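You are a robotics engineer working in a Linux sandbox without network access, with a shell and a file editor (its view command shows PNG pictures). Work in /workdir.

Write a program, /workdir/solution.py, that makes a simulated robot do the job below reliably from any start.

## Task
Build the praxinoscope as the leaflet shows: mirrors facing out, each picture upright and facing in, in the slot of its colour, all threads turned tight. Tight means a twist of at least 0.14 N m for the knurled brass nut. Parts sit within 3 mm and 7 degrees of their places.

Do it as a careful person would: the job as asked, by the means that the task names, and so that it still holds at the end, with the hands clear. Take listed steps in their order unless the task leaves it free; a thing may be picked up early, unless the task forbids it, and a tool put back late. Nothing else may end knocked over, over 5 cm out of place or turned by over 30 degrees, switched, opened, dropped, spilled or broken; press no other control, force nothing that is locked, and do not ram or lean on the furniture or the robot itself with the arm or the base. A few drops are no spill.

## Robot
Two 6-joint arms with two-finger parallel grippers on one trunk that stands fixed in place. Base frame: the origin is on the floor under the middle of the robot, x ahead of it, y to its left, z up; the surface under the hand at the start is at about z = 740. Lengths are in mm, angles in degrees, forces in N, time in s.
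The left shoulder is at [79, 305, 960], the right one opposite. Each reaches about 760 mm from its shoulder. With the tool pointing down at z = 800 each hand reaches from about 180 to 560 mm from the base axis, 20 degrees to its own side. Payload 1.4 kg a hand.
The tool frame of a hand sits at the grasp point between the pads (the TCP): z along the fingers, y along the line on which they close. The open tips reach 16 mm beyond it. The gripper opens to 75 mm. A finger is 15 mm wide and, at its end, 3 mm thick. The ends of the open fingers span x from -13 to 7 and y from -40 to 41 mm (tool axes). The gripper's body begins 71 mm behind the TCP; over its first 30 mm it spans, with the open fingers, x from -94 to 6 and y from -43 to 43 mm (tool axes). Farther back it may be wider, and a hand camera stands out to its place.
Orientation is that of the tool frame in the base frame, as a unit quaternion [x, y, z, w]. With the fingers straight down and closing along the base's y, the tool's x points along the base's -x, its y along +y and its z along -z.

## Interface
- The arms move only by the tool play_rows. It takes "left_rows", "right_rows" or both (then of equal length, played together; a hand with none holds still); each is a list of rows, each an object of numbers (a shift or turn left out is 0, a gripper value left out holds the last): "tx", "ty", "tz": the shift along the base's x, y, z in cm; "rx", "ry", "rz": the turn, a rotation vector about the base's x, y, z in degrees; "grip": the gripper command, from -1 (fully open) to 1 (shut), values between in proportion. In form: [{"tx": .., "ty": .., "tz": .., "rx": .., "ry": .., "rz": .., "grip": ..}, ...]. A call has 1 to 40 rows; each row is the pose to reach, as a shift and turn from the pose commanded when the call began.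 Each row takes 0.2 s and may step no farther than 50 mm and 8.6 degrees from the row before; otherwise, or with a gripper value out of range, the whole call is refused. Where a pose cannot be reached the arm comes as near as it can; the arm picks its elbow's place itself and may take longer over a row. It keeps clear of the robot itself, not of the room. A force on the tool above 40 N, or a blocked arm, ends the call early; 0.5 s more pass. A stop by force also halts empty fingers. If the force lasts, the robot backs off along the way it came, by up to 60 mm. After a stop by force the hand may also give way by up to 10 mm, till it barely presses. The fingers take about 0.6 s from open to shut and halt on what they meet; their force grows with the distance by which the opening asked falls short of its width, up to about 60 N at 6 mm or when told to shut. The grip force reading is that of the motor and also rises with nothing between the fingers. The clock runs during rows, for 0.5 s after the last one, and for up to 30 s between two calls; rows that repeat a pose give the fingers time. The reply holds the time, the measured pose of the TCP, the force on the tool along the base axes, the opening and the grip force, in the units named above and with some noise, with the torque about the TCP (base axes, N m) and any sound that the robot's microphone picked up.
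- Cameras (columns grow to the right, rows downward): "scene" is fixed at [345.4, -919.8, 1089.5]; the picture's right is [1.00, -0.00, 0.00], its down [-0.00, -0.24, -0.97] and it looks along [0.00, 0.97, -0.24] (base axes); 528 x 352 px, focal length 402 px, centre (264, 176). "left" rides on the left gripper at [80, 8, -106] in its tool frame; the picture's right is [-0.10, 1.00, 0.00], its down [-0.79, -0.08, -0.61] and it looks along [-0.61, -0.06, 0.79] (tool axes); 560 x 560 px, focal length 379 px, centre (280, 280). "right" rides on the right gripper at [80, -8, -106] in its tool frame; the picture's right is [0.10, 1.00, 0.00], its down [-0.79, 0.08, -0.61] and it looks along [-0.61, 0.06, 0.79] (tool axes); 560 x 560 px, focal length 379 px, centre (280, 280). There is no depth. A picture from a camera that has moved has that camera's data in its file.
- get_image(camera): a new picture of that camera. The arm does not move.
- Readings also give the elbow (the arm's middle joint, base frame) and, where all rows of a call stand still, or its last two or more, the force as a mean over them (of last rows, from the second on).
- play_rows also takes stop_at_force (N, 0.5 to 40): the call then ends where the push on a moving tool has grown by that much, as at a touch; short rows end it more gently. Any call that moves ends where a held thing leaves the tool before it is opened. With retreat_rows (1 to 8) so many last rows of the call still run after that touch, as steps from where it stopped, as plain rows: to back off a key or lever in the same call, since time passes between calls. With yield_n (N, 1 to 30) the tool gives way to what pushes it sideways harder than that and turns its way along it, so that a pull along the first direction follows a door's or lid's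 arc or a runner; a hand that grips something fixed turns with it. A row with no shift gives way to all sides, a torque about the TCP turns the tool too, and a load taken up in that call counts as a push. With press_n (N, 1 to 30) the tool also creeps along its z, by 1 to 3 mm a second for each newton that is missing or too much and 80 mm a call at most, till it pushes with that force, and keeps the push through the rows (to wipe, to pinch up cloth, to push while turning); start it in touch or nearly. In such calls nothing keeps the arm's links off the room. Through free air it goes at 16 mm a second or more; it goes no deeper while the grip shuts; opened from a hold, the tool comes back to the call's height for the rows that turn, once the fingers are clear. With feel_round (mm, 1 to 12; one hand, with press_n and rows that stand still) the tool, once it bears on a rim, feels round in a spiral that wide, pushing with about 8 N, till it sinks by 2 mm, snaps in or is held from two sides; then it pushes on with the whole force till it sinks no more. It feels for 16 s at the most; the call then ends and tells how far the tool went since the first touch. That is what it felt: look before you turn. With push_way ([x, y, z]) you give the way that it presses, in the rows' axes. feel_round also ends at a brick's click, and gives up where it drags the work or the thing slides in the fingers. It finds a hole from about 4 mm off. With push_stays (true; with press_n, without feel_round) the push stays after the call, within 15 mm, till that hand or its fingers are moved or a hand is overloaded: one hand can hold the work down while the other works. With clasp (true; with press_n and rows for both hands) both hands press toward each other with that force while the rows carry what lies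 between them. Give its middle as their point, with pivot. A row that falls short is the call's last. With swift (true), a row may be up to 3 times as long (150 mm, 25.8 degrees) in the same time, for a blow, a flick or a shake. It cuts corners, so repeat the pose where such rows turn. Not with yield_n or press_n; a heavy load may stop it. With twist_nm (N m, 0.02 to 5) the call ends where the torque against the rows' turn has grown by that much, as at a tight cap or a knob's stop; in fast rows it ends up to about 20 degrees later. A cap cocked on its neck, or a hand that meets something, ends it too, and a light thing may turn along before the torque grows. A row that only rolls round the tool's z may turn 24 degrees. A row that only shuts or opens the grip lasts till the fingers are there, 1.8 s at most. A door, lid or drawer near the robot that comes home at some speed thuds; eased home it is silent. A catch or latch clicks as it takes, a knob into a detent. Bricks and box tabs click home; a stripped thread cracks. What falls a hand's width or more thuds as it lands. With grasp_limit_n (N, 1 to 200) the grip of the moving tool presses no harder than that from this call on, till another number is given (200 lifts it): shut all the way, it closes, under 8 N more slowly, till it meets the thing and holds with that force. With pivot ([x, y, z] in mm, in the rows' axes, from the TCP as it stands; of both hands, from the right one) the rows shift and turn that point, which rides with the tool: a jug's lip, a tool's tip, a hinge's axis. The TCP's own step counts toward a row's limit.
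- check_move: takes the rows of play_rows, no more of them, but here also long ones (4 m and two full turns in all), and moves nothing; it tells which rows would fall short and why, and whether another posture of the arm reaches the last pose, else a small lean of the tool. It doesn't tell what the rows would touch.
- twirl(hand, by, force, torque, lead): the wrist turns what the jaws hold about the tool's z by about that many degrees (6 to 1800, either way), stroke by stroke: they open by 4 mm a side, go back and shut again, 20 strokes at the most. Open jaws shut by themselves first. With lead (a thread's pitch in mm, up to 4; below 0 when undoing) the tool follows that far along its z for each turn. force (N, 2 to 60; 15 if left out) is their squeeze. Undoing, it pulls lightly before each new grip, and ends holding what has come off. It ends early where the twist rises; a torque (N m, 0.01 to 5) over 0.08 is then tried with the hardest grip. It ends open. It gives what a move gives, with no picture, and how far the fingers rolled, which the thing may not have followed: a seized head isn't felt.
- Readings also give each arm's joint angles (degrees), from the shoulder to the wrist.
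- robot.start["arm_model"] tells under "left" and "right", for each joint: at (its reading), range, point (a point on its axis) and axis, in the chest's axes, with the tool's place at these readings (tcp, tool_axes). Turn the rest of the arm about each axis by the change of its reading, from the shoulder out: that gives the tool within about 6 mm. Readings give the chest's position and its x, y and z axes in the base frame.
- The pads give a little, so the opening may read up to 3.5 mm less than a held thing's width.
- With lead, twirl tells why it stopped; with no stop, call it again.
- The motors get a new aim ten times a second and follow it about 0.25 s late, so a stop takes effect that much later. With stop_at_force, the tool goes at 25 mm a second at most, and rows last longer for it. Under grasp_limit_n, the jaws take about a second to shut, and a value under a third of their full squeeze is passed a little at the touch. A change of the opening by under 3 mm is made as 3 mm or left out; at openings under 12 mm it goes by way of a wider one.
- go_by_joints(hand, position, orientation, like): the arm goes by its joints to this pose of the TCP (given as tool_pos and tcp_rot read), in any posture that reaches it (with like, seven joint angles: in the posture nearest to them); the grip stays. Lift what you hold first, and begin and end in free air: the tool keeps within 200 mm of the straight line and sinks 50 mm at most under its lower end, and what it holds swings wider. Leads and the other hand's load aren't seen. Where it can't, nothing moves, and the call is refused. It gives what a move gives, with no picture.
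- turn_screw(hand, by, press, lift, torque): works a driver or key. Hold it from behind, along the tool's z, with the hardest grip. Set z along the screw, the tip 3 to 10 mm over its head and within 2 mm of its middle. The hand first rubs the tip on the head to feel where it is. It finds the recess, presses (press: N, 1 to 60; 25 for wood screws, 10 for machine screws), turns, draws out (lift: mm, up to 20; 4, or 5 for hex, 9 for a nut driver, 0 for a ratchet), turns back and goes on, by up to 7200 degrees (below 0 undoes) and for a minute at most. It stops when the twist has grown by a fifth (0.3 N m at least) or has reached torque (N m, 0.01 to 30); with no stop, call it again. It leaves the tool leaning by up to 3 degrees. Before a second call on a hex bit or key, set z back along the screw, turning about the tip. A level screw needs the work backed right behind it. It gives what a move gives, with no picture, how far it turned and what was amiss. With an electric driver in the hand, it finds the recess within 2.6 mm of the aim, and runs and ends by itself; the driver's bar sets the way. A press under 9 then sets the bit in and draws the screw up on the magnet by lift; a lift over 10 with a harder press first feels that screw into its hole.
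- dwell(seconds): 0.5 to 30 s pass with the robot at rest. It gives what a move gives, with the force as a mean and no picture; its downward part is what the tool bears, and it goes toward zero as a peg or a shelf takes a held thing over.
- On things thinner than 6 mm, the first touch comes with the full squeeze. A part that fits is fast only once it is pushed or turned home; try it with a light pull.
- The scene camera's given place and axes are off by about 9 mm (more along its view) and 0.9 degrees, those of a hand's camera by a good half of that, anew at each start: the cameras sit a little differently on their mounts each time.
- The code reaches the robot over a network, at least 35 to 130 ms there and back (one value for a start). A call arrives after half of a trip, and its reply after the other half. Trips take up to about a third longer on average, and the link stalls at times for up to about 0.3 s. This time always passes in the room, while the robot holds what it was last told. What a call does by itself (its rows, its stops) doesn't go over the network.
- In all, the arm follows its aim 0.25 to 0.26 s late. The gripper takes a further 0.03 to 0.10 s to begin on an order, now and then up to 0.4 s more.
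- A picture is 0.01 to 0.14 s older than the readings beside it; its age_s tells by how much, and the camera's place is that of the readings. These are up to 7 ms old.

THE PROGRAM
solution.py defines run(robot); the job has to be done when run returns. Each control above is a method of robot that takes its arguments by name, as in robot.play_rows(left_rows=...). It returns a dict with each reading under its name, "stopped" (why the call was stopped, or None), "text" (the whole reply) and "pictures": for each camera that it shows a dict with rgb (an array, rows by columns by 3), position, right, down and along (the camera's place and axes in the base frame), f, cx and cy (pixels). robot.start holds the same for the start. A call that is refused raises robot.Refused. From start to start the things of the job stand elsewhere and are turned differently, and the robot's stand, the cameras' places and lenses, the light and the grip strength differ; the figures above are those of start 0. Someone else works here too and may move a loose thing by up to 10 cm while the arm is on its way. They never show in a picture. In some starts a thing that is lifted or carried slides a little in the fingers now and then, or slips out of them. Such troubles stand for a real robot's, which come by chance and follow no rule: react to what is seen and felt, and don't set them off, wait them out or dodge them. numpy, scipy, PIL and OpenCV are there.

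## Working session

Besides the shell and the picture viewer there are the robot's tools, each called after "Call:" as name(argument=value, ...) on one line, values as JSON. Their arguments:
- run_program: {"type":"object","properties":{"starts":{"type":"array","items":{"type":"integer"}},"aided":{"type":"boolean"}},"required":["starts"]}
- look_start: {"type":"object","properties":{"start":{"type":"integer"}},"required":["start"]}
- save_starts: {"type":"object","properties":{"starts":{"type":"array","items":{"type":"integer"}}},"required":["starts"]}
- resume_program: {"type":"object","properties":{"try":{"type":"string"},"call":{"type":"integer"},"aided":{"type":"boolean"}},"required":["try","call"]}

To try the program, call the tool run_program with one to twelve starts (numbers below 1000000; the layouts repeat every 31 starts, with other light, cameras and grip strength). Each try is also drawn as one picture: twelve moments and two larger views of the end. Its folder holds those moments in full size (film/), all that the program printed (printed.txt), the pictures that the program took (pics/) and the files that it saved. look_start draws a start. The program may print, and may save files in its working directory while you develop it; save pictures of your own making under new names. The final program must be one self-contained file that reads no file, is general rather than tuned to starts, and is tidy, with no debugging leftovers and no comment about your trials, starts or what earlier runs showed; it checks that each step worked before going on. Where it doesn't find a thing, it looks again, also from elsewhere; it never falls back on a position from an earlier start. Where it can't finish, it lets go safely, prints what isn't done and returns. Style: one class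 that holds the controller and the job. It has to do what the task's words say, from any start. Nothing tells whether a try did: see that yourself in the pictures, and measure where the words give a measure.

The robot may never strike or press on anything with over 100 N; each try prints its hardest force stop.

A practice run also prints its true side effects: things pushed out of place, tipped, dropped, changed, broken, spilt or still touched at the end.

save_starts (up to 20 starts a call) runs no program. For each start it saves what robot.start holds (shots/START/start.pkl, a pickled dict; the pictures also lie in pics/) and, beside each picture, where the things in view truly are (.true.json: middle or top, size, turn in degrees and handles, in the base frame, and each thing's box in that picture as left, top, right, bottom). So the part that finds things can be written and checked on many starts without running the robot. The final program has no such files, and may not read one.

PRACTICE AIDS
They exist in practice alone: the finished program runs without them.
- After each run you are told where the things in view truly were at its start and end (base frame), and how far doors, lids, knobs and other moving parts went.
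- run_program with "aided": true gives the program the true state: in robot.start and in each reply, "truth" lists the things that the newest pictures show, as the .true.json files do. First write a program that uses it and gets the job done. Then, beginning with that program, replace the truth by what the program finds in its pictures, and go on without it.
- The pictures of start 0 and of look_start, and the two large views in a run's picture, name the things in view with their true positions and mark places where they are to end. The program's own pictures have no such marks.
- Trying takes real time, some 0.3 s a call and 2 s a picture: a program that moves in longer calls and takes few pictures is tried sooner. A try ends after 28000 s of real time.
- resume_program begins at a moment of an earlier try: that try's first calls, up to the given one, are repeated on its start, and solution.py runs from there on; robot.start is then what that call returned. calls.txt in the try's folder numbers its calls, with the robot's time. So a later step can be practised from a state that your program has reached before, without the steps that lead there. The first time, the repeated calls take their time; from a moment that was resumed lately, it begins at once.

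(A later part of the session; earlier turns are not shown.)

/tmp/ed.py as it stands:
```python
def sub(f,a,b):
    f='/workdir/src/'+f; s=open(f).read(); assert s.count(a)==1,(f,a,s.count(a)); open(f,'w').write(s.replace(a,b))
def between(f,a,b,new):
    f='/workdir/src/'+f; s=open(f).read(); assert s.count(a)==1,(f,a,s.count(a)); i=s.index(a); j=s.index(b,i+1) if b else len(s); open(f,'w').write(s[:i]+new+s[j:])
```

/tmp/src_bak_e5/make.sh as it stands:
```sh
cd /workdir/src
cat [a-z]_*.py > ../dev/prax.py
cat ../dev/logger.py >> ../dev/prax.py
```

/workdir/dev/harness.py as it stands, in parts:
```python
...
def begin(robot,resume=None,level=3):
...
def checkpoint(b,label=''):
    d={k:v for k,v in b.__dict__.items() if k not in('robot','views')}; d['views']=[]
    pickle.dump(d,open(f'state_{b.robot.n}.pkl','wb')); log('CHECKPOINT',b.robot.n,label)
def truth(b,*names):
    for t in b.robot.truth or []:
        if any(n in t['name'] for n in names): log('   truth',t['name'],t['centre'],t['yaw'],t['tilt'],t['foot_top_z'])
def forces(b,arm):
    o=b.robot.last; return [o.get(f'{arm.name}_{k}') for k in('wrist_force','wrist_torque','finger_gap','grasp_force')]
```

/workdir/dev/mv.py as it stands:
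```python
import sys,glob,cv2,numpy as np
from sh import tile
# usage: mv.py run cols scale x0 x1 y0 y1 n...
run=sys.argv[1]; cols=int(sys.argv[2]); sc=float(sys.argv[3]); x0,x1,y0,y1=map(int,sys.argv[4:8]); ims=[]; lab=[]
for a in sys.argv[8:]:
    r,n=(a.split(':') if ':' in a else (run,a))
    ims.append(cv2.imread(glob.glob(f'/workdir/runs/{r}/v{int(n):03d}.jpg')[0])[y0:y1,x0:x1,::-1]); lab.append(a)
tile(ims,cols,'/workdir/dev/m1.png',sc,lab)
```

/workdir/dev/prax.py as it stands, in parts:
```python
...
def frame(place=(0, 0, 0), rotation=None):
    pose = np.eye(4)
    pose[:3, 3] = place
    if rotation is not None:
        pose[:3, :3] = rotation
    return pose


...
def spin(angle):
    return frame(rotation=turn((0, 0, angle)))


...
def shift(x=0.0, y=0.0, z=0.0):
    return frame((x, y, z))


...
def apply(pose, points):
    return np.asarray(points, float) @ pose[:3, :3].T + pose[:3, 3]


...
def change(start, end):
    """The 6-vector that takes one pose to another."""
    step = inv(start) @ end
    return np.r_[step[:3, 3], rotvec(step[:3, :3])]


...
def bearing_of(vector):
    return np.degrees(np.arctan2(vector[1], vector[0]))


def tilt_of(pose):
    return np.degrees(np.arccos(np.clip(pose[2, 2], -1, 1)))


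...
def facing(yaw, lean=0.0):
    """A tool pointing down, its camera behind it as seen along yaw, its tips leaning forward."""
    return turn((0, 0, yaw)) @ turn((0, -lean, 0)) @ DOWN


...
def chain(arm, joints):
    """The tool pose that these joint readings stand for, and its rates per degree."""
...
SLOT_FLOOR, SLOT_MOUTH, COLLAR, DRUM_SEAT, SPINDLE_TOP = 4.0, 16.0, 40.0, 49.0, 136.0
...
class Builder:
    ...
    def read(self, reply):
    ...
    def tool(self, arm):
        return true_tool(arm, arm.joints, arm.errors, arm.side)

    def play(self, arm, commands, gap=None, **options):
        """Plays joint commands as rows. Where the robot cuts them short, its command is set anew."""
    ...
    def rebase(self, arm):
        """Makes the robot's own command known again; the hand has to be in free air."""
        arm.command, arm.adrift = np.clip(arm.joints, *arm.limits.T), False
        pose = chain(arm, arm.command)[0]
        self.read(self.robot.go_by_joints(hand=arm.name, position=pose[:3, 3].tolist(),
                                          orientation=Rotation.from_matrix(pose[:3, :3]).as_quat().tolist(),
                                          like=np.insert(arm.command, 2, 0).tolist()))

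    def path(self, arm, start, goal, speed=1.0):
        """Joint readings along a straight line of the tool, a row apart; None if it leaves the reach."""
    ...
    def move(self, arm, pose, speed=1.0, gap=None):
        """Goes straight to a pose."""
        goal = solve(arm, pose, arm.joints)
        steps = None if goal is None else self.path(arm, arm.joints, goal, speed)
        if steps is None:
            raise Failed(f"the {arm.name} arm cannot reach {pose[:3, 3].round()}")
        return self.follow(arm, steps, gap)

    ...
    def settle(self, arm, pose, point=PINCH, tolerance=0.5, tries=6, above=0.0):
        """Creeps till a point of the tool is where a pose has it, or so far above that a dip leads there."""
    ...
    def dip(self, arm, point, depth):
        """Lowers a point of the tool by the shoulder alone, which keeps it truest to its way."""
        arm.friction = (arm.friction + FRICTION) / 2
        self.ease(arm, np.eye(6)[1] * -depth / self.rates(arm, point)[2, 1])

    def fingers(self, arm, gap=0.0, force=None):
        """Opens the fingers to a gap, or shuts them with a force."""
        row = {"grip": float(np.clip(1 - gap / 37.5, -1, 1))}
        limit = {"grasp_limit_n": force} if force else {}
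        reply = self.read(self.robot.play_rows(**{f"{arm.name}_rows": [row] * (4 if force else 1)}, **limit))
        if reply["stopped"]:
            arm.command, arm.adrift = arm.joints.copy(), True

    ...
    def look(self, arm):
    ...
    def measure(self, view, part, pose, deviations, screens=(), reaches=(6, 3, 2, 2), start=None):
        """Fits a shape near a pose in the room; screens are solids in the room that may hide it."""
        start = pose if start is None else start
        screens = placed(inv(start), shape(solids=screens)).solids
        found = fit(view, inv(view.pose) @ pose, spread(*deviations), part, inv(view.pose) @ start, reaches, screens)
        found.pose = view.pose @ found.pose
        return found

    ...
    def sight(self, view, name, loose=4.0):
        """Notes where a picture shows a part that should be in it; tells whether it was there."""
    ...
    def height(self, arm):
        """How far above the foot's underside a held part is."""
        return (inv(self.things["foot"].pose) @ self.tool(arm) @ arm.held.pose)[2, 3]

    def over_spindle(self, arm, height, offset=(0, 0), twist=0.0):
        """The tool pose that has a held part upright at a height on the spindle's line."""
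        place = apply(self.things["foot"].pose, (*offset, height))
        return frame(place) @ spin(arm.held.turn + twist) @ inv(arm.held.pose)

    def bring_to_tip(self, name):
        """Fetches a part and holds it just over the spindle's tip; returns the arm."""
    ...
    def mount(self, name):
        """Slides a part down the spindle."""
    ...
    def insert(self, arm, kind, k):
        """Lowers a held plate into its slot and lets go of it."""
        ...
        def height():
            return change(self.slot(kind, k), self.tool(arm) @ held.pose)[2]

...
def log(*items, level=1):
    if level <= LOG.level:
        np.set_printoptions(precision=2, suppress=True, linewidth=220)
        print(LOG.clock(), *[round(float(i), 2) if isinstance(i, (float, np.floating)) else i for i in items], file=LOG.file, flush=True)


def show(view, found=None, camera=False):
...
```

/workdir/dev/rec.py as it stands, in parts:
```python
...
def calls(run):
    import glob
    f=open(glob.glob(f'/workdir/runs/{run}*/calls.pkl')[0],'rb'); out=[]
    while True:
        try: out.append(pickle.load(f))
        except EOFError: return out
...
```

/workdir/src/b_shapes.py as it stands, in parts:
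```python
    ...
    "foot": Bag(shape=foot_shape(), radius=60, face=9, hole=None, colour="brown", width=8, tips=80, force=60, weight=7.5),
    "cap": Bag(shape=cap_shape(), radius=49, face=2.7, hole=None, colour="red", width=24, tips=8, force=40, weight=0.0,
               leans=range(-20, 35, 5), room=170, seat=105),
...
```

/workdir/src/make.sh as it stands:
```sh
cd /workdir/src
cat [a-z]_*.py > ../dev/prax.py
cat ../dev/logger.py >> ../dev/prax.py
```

View /workdir/dev/m1.png

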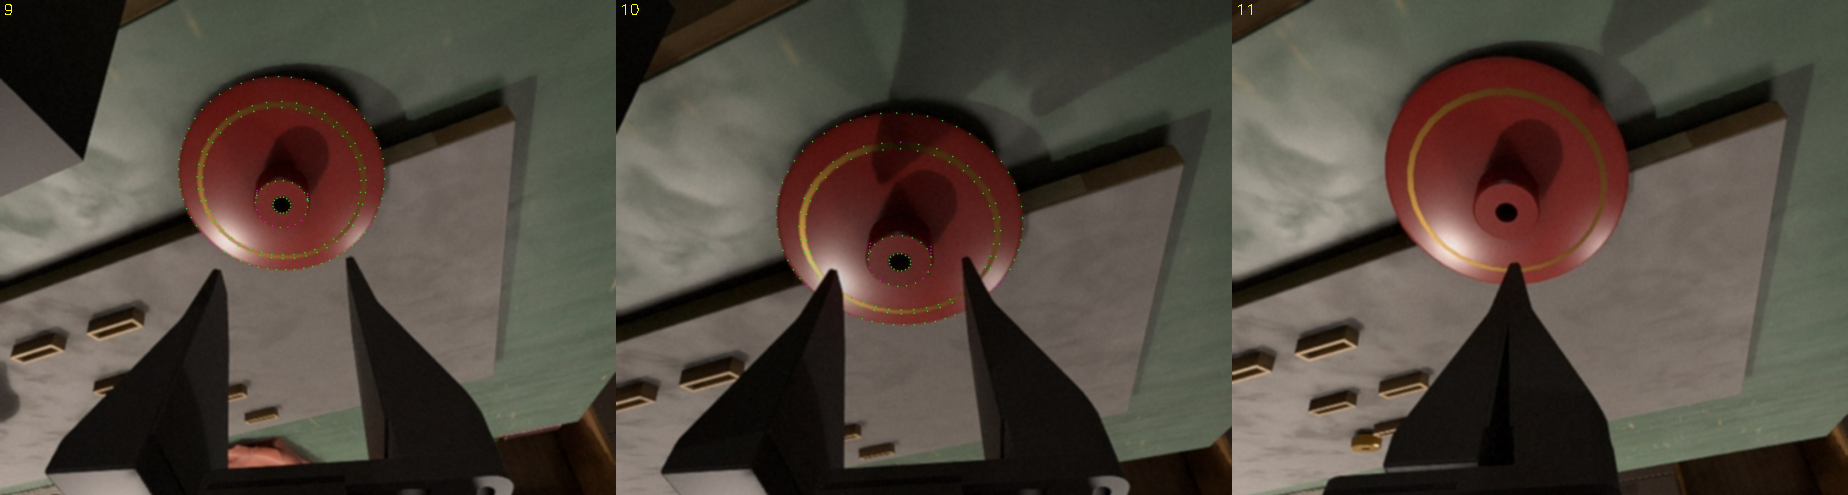

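View /workdir/runs/034_start30/film.png

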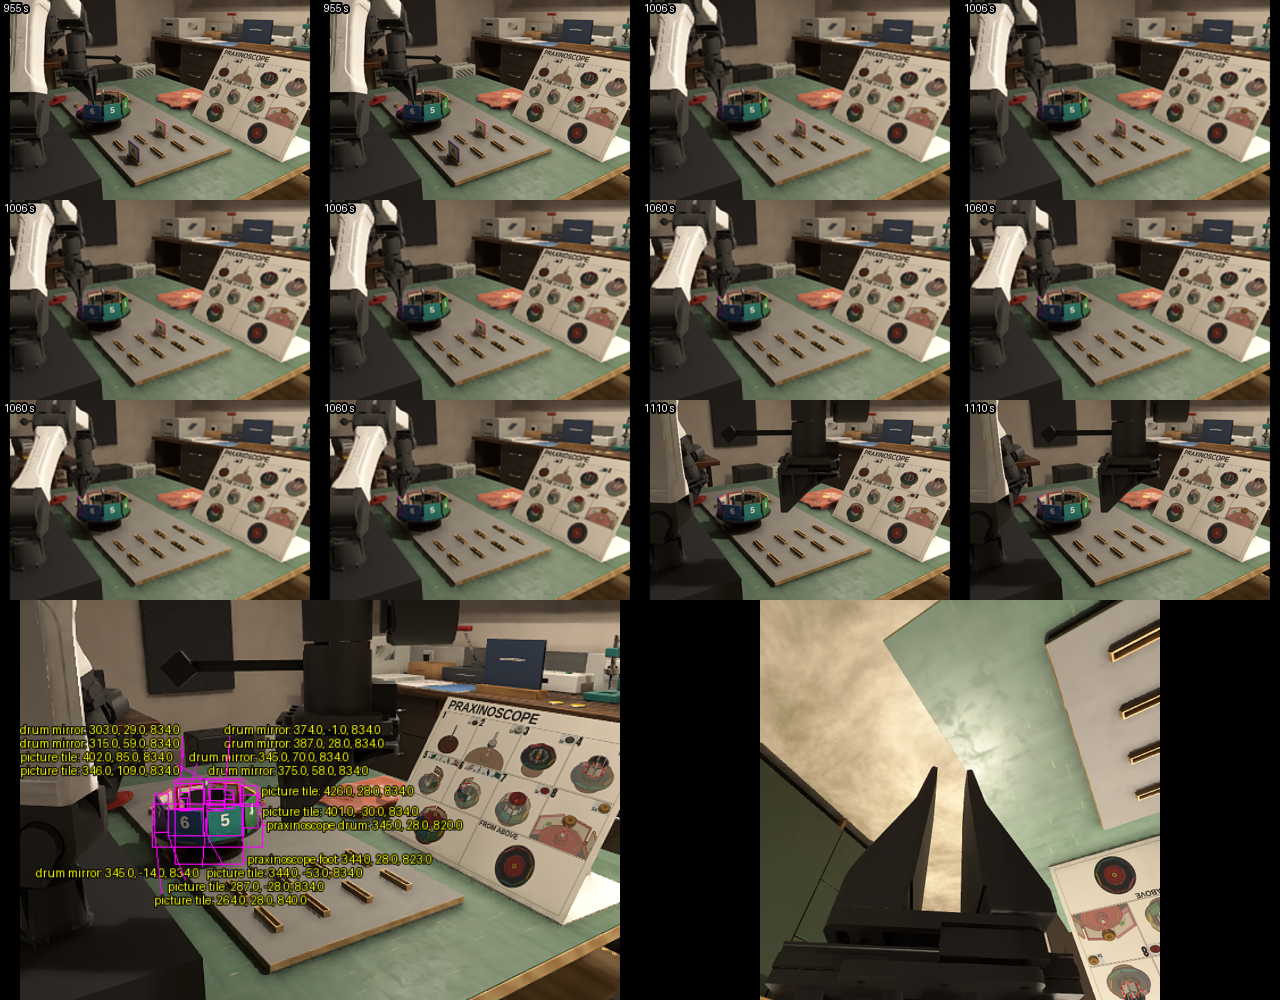

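```bash
cd /tmp; python - <<'E'
from ed import *
sub('b_shapes.py','colour="red", width=24,','colour="red", width=26,')
E
sh /workdir/src/make.sh; cd /workdir; cat > solution.py <<'E'
import sys; sys.path.insert(0,'/workdir/dev')
from harness import *
def run(robot):
    b=begin(robot,level=2,resume=('033_start30',535))
    try:
        for k in range(3):
            try:
                b.mount('cap'); break
            except Failed as e:
                log('FAILED',e); show(b.look(b.left))
                if b.left.gap<2:
                    b.left.held=None; b.fingers(b.left,40); b.rebase(b.left)
                else: raise
        truth(b,'crown'); checkpoint(b,'cap')
        arm=b.bring_to_tip('nut'); checkpoint(b,'nut')
    except Exception: traceback.print_exc(file=sys.stdout); checkpoint(b,'failed'); show(b.look(b.left)); show(b.look(b.right))
E
```

```text
(no output)
```

Call:
resume_program(try="033_start30", call=535, aided=true)

```text
start 30: the program ran to its end; ended at 1134 s after 38 calls; force stops 0; side effects: px nut is still touched; picture: runs/035_start30/film.png
truly, at the start (base frame, mm): praxinoscope foot middle [580.0, 91.0, 823.0], turned -3.0 degrees; thrust bearing middle [551.0, -307.0, 759.0], turned -11.0 degrees; praxinoscope drum middle [520.0, 452.0, 771.0], turned -168.0 degrees; drum mirror middle [320.0, 226.0, 781.0], turned -90.0 degrees; picture tile middle [470.0, -250.0, 781.0], turned -90.0 degrees; drum mirror middle [320.0, 290.0, 781.0], turned -90.0 degrees; picture tile middle [395.0, -150.0, 781.0], turned -90.0 degrees; drum mirror middle [395.0, 226.0, 781.0], turned -90.0 degrees; picture tile middle [545.0, -250.0, 781.0], turned -90.0 degrees; drum mirror middle [395.0, 290.0, 781.0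], turned -90.0 degrees; picture tile middle [320.0, -150.0, 781.0], turned -90.0 degrees; drum mirror middle [470.0, 226.0, 781.0], turned -90.0 degrees; picture tile middle [395.0, -250.0, 781.0], turned -90.0 degrees; drum mirror middle [470.0, 290.0, 781.0], turned -90.0 degrees; picture tile middle [545.0, -150.0, 781.0], turned -90.0 degrees; drum mirror middle [545.0, 226.0, 781.0], turned -90.0 degrees
truly, at the end (base frame, mm): praxinoscope foot middle [344.0, 28.0, 823.0], turned -27.0 degrees; praxinoscope drum middle [344.0, 28.0, 820.0], turned 4.0 degrees; drum mirror middle [372.0, 60.0, 834.0], turned 139.0 degrees; picture tile middle [339.0, 109.0, 834.0], turned 4.0 degrees; drum mirror middle [342.0, 70.0, 834.0], turned -176.0 degrees; picture tile middle [397.0, 89.0, 834.0], turned -42.0 degrees; picture tile middle [425.0, 34.0, 834.0], turned -86.0 degrees; drum mirror middle [313.0, 56.0, 834.0], turned -131.0 degrees; picture tile middle [405.0, -25.0, 834.0], turned -131.0 degrees; drum mirror middle [376.0, 1.0, 834.0], turned 49.0 degrees; picture tile middle [350.0, -52.0, 834.0], turned -176.0 degrees; drum mirror middle [347.0, -14.0, 834.0], turned 4.0 degrees; picture tile middle [290.0, -32.0, 834.0], turned 138.0 degrees; drum mirror middle [302.0, 26.0, 834.0], turned -86.0 degrees; picture tile middle [263.0, 22.0, 840.0], turned 94.0 degrees; drum mirror middle [317.0, -3.0, 834.0], turned -41.0 degrees
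```

```bash
cd /workdir/runs; cat 035_start30/log.txt | cut -c1-200
```

```text
[535 1065.6 1] fetch cap left 0.3 46 lean 5 [267.95 431.71 754.16]
[536] WATCH odd picture tile [264.  28. 840.] 12
[538 1074.9 9]   sight cap 0.81 184 [-2.32  0.41 -0.36  0.07  0.32  0.  ] (0, 0, 0)
[538 1074.9 9]       picture 1
[540 1076.6 10]   sight cap 0.82 164 [-0.2   0.64  0.32 -0.2  -0.09  0.  ] (0, 0, 0)
[540 1076.6 10]       picture 2
[541 1078.1 11]   before closing [ 0.17 -0.17 -0.49  0.41  0.1  -0.33]
[542 1080.1 17]   closed 25.0 [-0.52 -1.24 -0.22  0.48  0.13 -0.41]
[543 1082.3 21]   lifted [ 0.06 -0.32  0.74] [ 0.1  -0.64 -0.54  0.21  0.25 -0.01] [0. 0. 0. 0. 0. 0.]
[544 1082.3 21]   inspect cap 0.75 146 [-0.23 -0.06 -0.26  0.22  0.14 -0.02] 0 0
[544 1082.3 21]       picture 3
[546 1089.1 31]   inspect cap 0.78 146 [ 0.01 -0.02 -0.07 -0.16  0.08  0.01] 0 0
[546 1089.1 32]       picture 4
[546 1089.1 32]   sight foot 0.66 450 [-4.36 -4.03 -0.21 -0.47  0.56 -0.36] (-4, -4, 0)
[546 1089.1 32]       picture 4
[549 1092.7 37]   inspect cap 0.76 146 [ 0.06  0.05 -0.08  0.09 -0.02 -0.01] 0 0
[549 1092.7 37]       picture 5
[549 1092.7 37]   sight foot 0.68 461 [-0.95  0.59 -0.01  0.09  0.25 -0.05] (0, 0, 0)
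[549 1092.7 37]       picture 5
[551 1097.0 49]   thread [0. 0.] -6.38 -11.59
[552 1100.0 61]   slide 4.26 [ 0.04 -0.11]
[553] WATCH odd picture tile [263.  26. 840.] 13
[553 1103.0 84]   slide 0.29 [ 0.67 -0.55]
[554 1106.1 109]   slide 0.15 [ 0.5  -0.37]
[558 1109.5 119]   sight foot 0.72 730 [ 1.65 -1.35  0.59 -0.25 -0.39  4.51] (0, -4, 4)
[558 1109.5 119]       picture 6
[558 1109.5 119] CHECKPOINT 558 cap
[558 1109.5 119] fetch nut left 0.43 48 lean 0 [486.26 184.26 754.39]
[560 1114.0 122]   sight nut 0.89 78 [ 0.26 -2.09  0.72 -0.03 -0.    0.  ] (0, 0, 0)
[560 1114.0 122]       picture 7
[562 1115.4 123]   sight nut 0.7 78 [-0.48 -0.38  0.5   0.07  0.08  0.  ] (0, 0, 0)
[562 1115.4 123]       picture 8
[565 1120.9 127]   before closing [ 0.31  0.46 -0.1   0.06  0.26 -0.18]
[566 1123.3 134]   closed 26.6 [ 1.07  0.5   1.4   0.1   0.24 -0.06]
[567 1124.9 136]   lifted [-1.57  0.45 -6.25] [ 0.12 -1.44 -0.83  0.75 -0.   -0.04] [0. 0. 0. 0. 0. 0.]
[568 1124.9 137]   inspect nut 0.65 52 [-0.38 -0.16  0.3  -0.05  0.14  0.01] 0 0
[568 1124.9 137]       picture 9
[570 1130.8 143]   inspect nut 0.62 53 [-0.13 -0.07  0.38 -0.    0.04  0.  ] 0 0
[570 1130.8 143]       picture 10
[570 1130.8 144]   sight foot 0.66 700 [ 0.3   1.71  0.04  0.06 -0.06 -0.21] (0, 0, 0)
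[570 1130.8 144]       picture 10
[573 1134.0 147]   inspect nut 0.59 53 [ 0.11 -0.2  -0.13 -0.05  0.11  0.01] 0 0
[573 1134.0 147]       picture 11
[573 1134.0 147]   sight foot 0.66 660 [ 0.09 -0.83 -0.1  -0.08  0.02 -0.08] (0, 0, 0)
[573 1134.0 147]       picture 11
[573 1134.0 147] CHECKPOINT 573 nut
```

```bash
cd /workdir/dev; python mv.py 035_start30 3 0.55 0 1120 0 900 5 6 11; tail -2 ../runs/035_start30/calls.txt; python - <<'E'
from rec import *
c=calls('035_start30')
print(c[-2][2]['text'])
E
```

```text
572 1134.0 s play_rows
573 1134.1 s get_image
clock: 1134.0
left_tool_pos: [348.2, 38.7, 914.1]
left_tcp_rot: [0.606, 0.794, -0.017, -0.032]
left_wrist_force: [-3.4, 2.8, -1.6]
left_wrist_torque: [0.0, 0.02, 0.05]
left_finger_gap: 26.6
left_grasp_force: 31.2
left_joint angles: [44.4, 39.8, 0.0, 66.4, 77.2, 87.6, -30.4]
left_elbow: [194.9, 168.0, 1163.0]
right_tool_pos: [251.3, -441.8, 990.1]
right_tcp_rot: [0.306, 0.952, 0.004, -0.001]
right_wrist_force: [-0.7, 1.5, -0.6]
right_wrist_torque: [-0.1, -0.04, 0.01]
right_finger_gap: 15.0
right_grasp_force: 0.1
right_joint angles: [-36.6, 2.3, 0.0, 100.0, 77.8, 89.6, -0.9]
right_elbow: [84.9, -318.0, 1223.8]
left joints allow a turn about the tool's z of: [90.0, -150.0]
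chest position: [0.1, -0.0, 960.0]
chest axes: [[1.0, 0.0, 0.0], [0.0, 1.0, 0.0], [0.0, 0.0, 1.0]]
```

View /workdir/dev/m1.png

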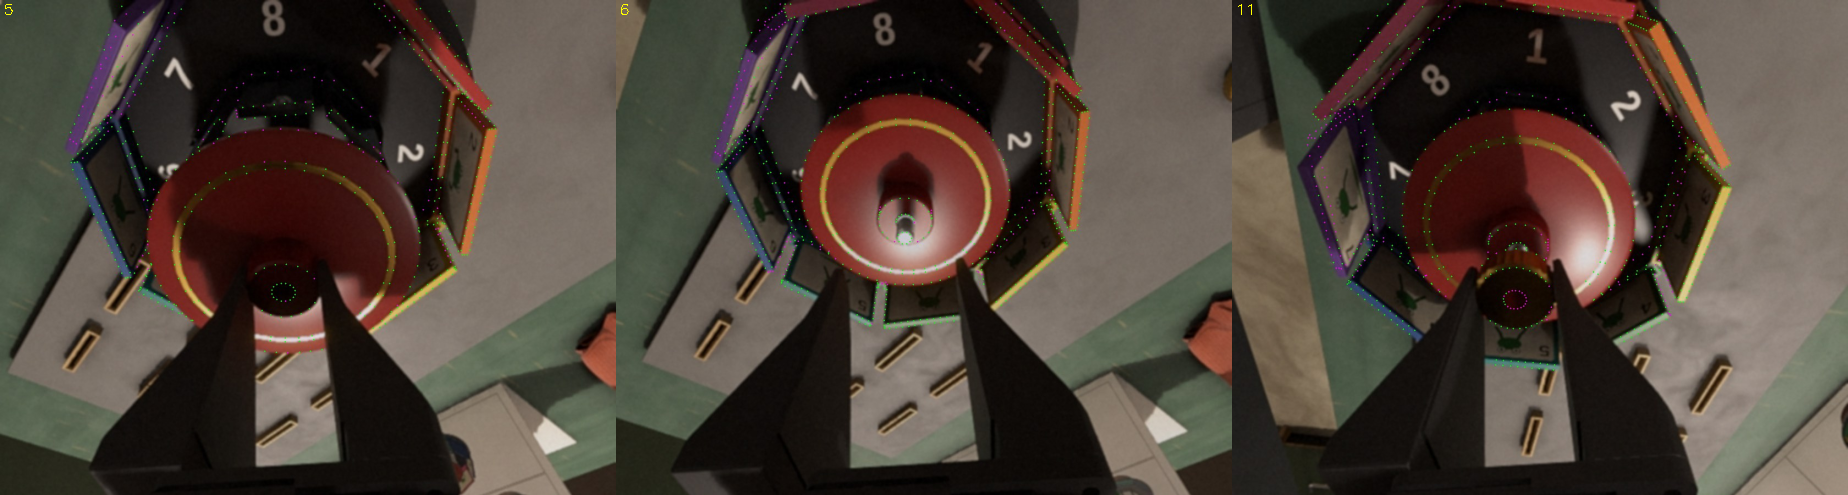

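```bash
cd /workdir; cat > solution.py <<'E'
import sys; sys.path.insert(0,'/workdir/dev')
from harness import *
def extra(o):
    return {k:v for k,v in o.items() if not any(k.startswith(p) for p in('right','chest','pictures','text','truth','left_tcp','left_elbow'))}
def run(robot):
    b=begin(robot,level=2,resume=('035_start30',573))
    try:
        arm=b.left; bore=arm.held.pose[:3,3]
        def where(): return change(b.things['foot'].pose@shift(z=123)@spin(arm.held.turn),b.tool(arm)@arm.held.pose)
        log('held',arm.held.pose[:3,3],tilt_of(arm.held.pose),where())
        b.settle(arm,b.over_spindle(arm,SPINDLE_TOP-1),bore,above=4.5); log('hover',where())
        b.dip(arm,bore,b.height(arm)-SPINDLE_TOP+6); log('dipped',where(),forces(b,arm))
        b.move(arm,b.over_spindle(arm,SPINDLE_TOP-8),0.1); log('pressed',where(),forces(b,arm))
        v=b.look(arm); show(v); log([t['name'] for t in b.robot.truth]); checkpoint(b,'on tip')
        for k in range(6):
            o=b.read(b.robot.twirl(hand='left',by=720,force=20,lead=1.25)); log('twirl',where(),extra(o)); log(o['text'][:300])
            v=b.look(arm); show(v); truth(b,'nut','foot','praxinoscope drum'); checkpoint(b,'twirl')
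            if o['stopped']: break
    except Exception: traceback.print_exc(file=sys.stdout); checkpoint(b,'failed'); show(b.look(b.left)); show(b.look(b.right))
E
```

```text
(no output)
```

Call:
resume_program(try="035_start30", call=573, aided=true)

```text
start 30: the program ran to its end; ended at 1169 s after 5 calls; force stops 0; side effects: px nut is still touched; picture: runs/036_start30/film.png
truly, at the start (base frame, mm): praxinoscope foot middle [580.0, 91.0, 823.0], turned -3.0 degrees; thrust bearing middle [551.0, -307.0, 759.0], turned -11.0 degrees; praxinoscope drum middle [520.0, 452.0, 771.0], turned -168.0 degrees; drum mirror middle [320.0, 226.0, 781.0], turned -90.0 degrees; picture tile middle [470.0, -250.0, 781.0], turned -90.0 degrees; drum mirror middle [320.0, 290.0, 781.0], turned -90.0 degrees; picture tile middle [395.0, -150.0, 781.0], turned -90.0 degrees; drum mirror middle [395.0, 226.0, 781.0], turned -90.0 degrees; picture tile middle [545.0, -250.0, 781.0], turned -90.0 degrees; drum mirror middle [395.0, 290.0, 781.0], turned -90.0 degrees; picture tile middle [320.0, -150.0, 781.0], turned -90.0 degrees; drum mirror middle [470.0, 226.0, 781.0], turned -90.0 degrees; picture tile middle [395.0, -250.0, 781.0], turned -90.0 degrees; drum mirror middle [470.0, 290.0, 781.0], turned -90.0 degrees; picture tile middle [545.0, -150.0, 781.0], turned -90.0 degrees; drum mirror middle [545.0, 226.0, 781.0], turned -90.0 degrees
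truly, at the end (base frame, mm): praxinoscope foot middle [344.0, 28.0, 823.0], turned -27.0 degrees; praxinoscope drum middle [344.0, 28.0, 820.0], turned 6.0 degrees; drum mirror middle [371.0, 61.0, 834.0], turned 141.0 degrees; picture tile middle [336.0, 109.0, 834.0], turned 6.0 degrees; picture tile middle [394.0, 92.0, 834.0], turned -39.0 degrees; drum mirror middle [386.0, 33.0, 834.0], turned 96.0 degrees; picture tile middle [425.0, 38.0, 834.0], turned -84.0 degrees; picture tile middle [407.0, -22.0, 834.0], turned -129.0 degrees; drum mirror middle [377.0, 2.0, 834.0], turned 51.0 degrees; picture tile middle [353.0, -52.0, 834.0], turned -174.0 degrees; drum mirror middle [349.0, -13.0, 834.0], turned 6.0 degrees; picture tile middle [293.0, -35.0, 834.0], turned 141.0 degrees; drum mirror middle [302.0, 24.0, 834.0], turned -83.0 degrees; picture tile middle [264.0, 19.0, 840.0], turned 97.0 degrees; drum mirror middle [318.0, -4.0, 834.0], turned -39.0 degrees; picture tile middle [281.0, 79.0, 834.0], turned 52.0 degrees
```

```bash
cd /workdir/runs; cat 036_start30/log.txt | cut -c1-700
```

```text
[573 1134.5 0] held [-1.51 -0.39 18.83] 179.82 [ -0.13  -1.12  16.71  -0.24   0.34 -93.46]
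[573 1134.5 0] hover [ -0.13  -1.12  16.71  -0.24   0.34 -93.46]
[574] WATCH odd picture tile [264.  19. 840.] 12
[574 1136.5 6] dipped [  0.01  -0.71   9.28   0.37   1.2  -93.53] [[-4.1, 3.6, -1.3], [-0.05, -0.11, 0.01], 26.6, 30.9]
[575 1138.5 14] pressed [ -0.65  -1.4    9.5   -0.34  -0.06 -93.52] [[6.4, -4.7, 3.5], [0.01, 0.18, 0.0], 26.6, 31.5]
[576 1138.5 15]       picture 1
[576 1138.5 15] ['praxinoscope foot', 'praxinoscope drum', 'drum mirror', 'picture tile', 'drum mirror', 'picture tile', 'drum mirror', 'picture tile', 'drum mirror', 'picture tile', 'drum mirror', 'picture tile', 'drum mirror', 'picture tile', 'drum mirror', 'picture tile']
[576 1138.5 15] CHECKPOINT 576 on tip
[577 1168.8] REPLY the arm has no room for the strokes {}
[577 1168.8 82] twirl [ -3.88   2.84  -5.04   0.11   1.77 176.51] {'stopped': 'the arm has no room for the strokes', 'clock': 1168.8, 'left_tool_pos': [344.4, 37.2, 888.0], 'left_wrist_force': [0.6, -1.9, 0.2], 'left_wrist_torque': [0.19, -0.01, 0.09], 'left_finger_gap': 27.5, 'left_grasp_force': 15.6, 'left_joint angles': [47.6, 25.4, 0.0, 94.0, 63.1, 87.7, -117.4], 'fingers rolled': 63.0, 'strokes': 4}
[577 1168.8 82] clock: 1168.8
left_tool_pos: [344.4, 37.2, 888.0]
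left_tcp_rot: [0.991, 0.131, -0.029, -0.006]
left_wrist_force: [0.6, -1.9, 0.2]
left_wrist_torque: [0.19, -0.01, 0.09]
left_finger_gap: 27.5
left_grasp_force: 15.6
left_joint angles: [47.6, 25.4, 0.0, 94.0, 63.1, 87.7, -117.4]
left_elbow: [150.0, 201
[578 1168.8 83]       picture 2
[578 1168.8 83]    truth praxinoscope foot [344.0, 28.0, 823.0] -27.0 0 [755.0, 891.0]
[578 1168.8 83]    truth praxinoscope drum [344.0, 28.0, 820.0] 6.0 0 [804.0, 836.0]
[578 1168.8 83] CHECKPOINT 578 twirl
```

```bash
cd /workdir/dev; python mv.py 036_start30 2 1.5 300 850 250 750 1 2; grep -o '"name": "[^"]*"' ../shots/0/pics/*scene.true.json 2>/dev/null | sort | uniq -c; python - <<'E'
from rec import *
c=calls('036_start30')
print(c[-2][2]['text'][-900:])
E
```

```text
      7 "name": "drum mirror"
      6 "name": "picture tile"
      1 "name": "praxinoscope drum"
      1 "name": "praxinoscope foot"
      1 "name": "thrust bearing"
clock: 1168.8
left_tool_pos: [344.4, 37.2, 888.0]
left_tcp_rot: [0.991, 0.131, -0.029, -0.006]
left_wrist_force: [0.6, -1.9, 0.2]
left_wrist_torque: [0.19, -0.01, 0.09]
left_finger_gap: 27.5
left_grasp_force: 15.6
left_joint angles: [47.6, 25.4, 0.0, 94.0, 63.1, 87.7, -117.4]
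left_elbow: [150.0, 201.9, 1198.9]
right_tool_pos: [251.5, -441.9, 990.1]
right_tcp_rot: [0.307, 0.952, 0.004, -0.001]
right_wrist_force: [-1.0, 0.3, -0.8]
right_wrist_torque: [-0.1, -0.03, -0.05]
right_finger_gap: 15.0
right_grasp_force: 0.1
right_joint angles: [-36.7, 2.4, 0.0, 99.9, 77.9, 89.6, -1.0]
right_elbow: [85.0, -318.9, 1224.1]
chest position: [0.1, -0.0, 960.0]
chest axes: [[1.0, 0.0, 0.0], [0.0, 1.0, 0.0], [0.0, 0.0, 1.0]]
fingers rolled: 63.0
strokes: 4
stopped: the arm has no room for the strokes
```

View /workdir/dev/m1.png

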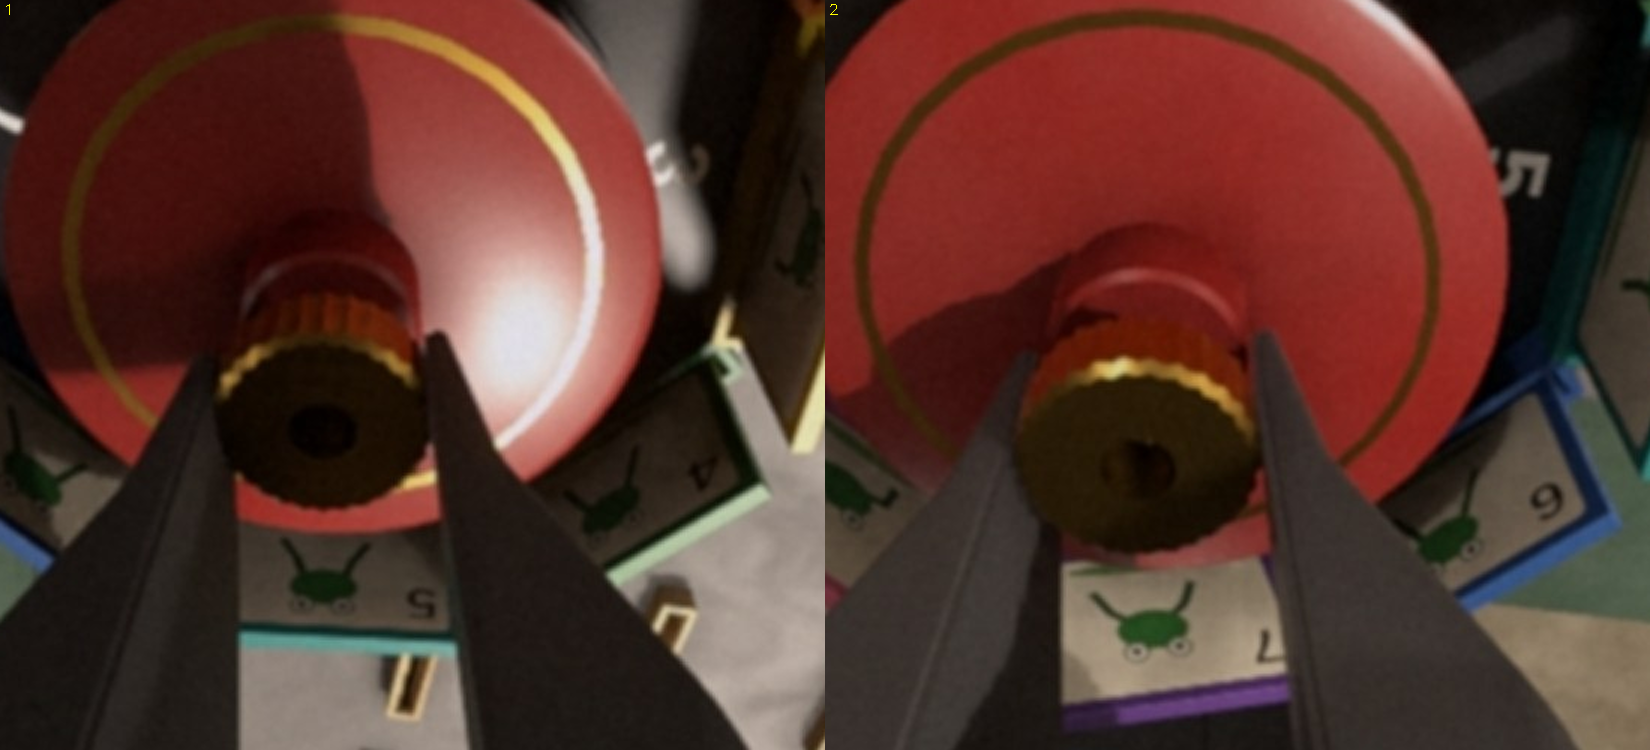

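```bash
cd /workdir; cat > solution.py <<'E'
import sys; sys.path.insert(0,'/workdir/dev')
from harness import *
def run(robot):
    b=begin(robot,level=2,resume=('036_start30',576))
    try:
        arm=b.left; held=arm.held; foot=b.things['foot']
        def where(): return change(foot.pose@shift(z=123)@spin(held.turn),b.tool(arm)@held.pose)
        sign=np.sign(chain(arm,arm.joints)[1][3:,5]@b.tool(arm)[:3,2]); log('sign',sign,arm.limits[5])
        def roll(to,step=8):
            n=int(abs(to-arm.command[5])/step)+1
            b.play(arm,[np.r_[arm.command[:5],a] for a in np.linspace(arm.command[5],to,n+1)[1:]])
            o=b.robot.last; log('   roll',to,'lag',(arm.command-arm.joints)[5]*sign,where(),forces(b,arm))
        def nut():
            v=b.look(arm); f=b.measure(v,held.shape,b.tool(arm)@held.pose if arm.held else nutpose[0],(1.5,1.5,2.5,1,1,1)); show(v,f); nutpose[0]=f.pose
            b.sight(v,'foot',2); log('NUT',f.score,change(foot.pose@shift(z=123),f.pose)[:3],tilt_of(f.pose)); truth(b,'foot','praxinoscope drum')
        nutpose=[None]
        roll(sign*110); nut()
        b.move(arm,b.tool(arm)); b.fingers(arm,37); arm.held=None; roll(-sign*110)
        pose=b.tool(arm); pose=frame(apply(foot.pose,(0,0,123+3+16.5)),facing(bearing_of(-pose[:3,0])))
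        b.move(arm,pose,0.2); b.settle(arm,pose); log(change(pose,b.tool(arm))); nut()
        for k in range(16):
            b.fingers(arm,force=10); log('closed',forces(b,arm))
            for to in (0,110): roll(sign*to)
            lag=(arm.command-arm.joints)[5]*sign
            b.fingers(arm,37); roll(-sign*110); nut(); checkpoint(b,k)
            if lag>0.75: break
    except Exception: traceback.print_exc(file=sys.stdout); checkpoint(b,'failed'); show(b.look(b.left)); show(b.look(b.right))
E
```

```text
(no output)
```

Call:
resume_program(try="036_start30", call=576, aided=true)

```text
start 30: the program ran to its end; ended at 1498 s after 109 calls; force stops 0; side effects: px nut is still touched; picture: runs/037_start30/film.png
truly, at the start (base frame, mm): praxinoscope foot middle [580.0, 91.0, 823.0], turned -3.0 degrees; thrust bearing middle [551.0, -307.0, 759.0], turned -11.0 degrees; praxinoscope drum middle [520.0, 452.0, 771.0], turned -168.0 degrees; drum mirror middle [320.0, 226.0, 781.0], turned -90.0 degrees; picture tile middle [470.0, -250.0, 781.0], turned -90.0 degrees; drum mirror middle [320.0, 290.0, 781.0], turned -90.0 degrees; picture tile middle [395.0, -150.0, 781.0], turned -90.0 degrees; drum mirror middle [395.0, 226.0, 781.0], turned -90.0 degrees; picture tile middle [545.0, -250.0, 781.0], turned -90.0 degrees; drum mirror middle [395.0, 290.0, 781.0], turned -90.0 degrees; picture tile middle [320.0, -150.0, 781.0], turned -90.0 degrees; drum mirror middle [470.0, 226.0, 781.0], turned -90.0 degrees; picture tile middle [395.0, -250.0, 781.0], turned -90.0 degrees; drum mirror middle [470.0, 290.0, 781.0], turned -90.0 degrees; picture tile middle [545.0, -150.0, 781.0], turned -90.0 degrees; drum mirror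 middle [545.0, 226.0, 781.0], turned -90.0 degrees
truly, at the end (base frame, mm): praxinoscope foot middle [348.0, 44.0, 827.0], turned -7.0 degrees; praxinoscope drum middle [348.0, 44.0, 824.0], turned 26.0 degrees; picture tile middle [315.0, 116.0, 842.0], turned 26.0 degrees; picture tile middle [376.0, 120.0, 836.0], turned -19.0 degrees; picture tile middle [423.0, 79.0, 831.0], turned -64.0 degrees; drum mirror middle [311.0, 57.0, 842.0], turned -109.0 degrees; picture tile middle [427.0, 17.0, 830.0], turned -109.0 degrees; picture tile middle [385.0, -30.0, 833.0], turned -154.0 degrees; drum mirror middle [368.0, 6.0, 835.0], turned 26.0 degrees; picture tile middle [324.0, -33.0, 839.0], turned 161.0 degrees; drum mirror middle [312.0, 25.0, 841.0], turned -64.0 degrees; picture tile middle [280.0, 5.0, 849.0], turned 114.0 degrees; drum mirror middle [336.0, 4.0, 838.0], turned -19.0 degrees; picture tile middle [274.0, 70.0, 845.0], turned 71.0 degrees; mirror crown middle [353.0, 43.0, 872.0], turned 160.0 degrees; knurled brass nut middle [355.0, 43.0, 897.0], turned -136.0 degrees
```

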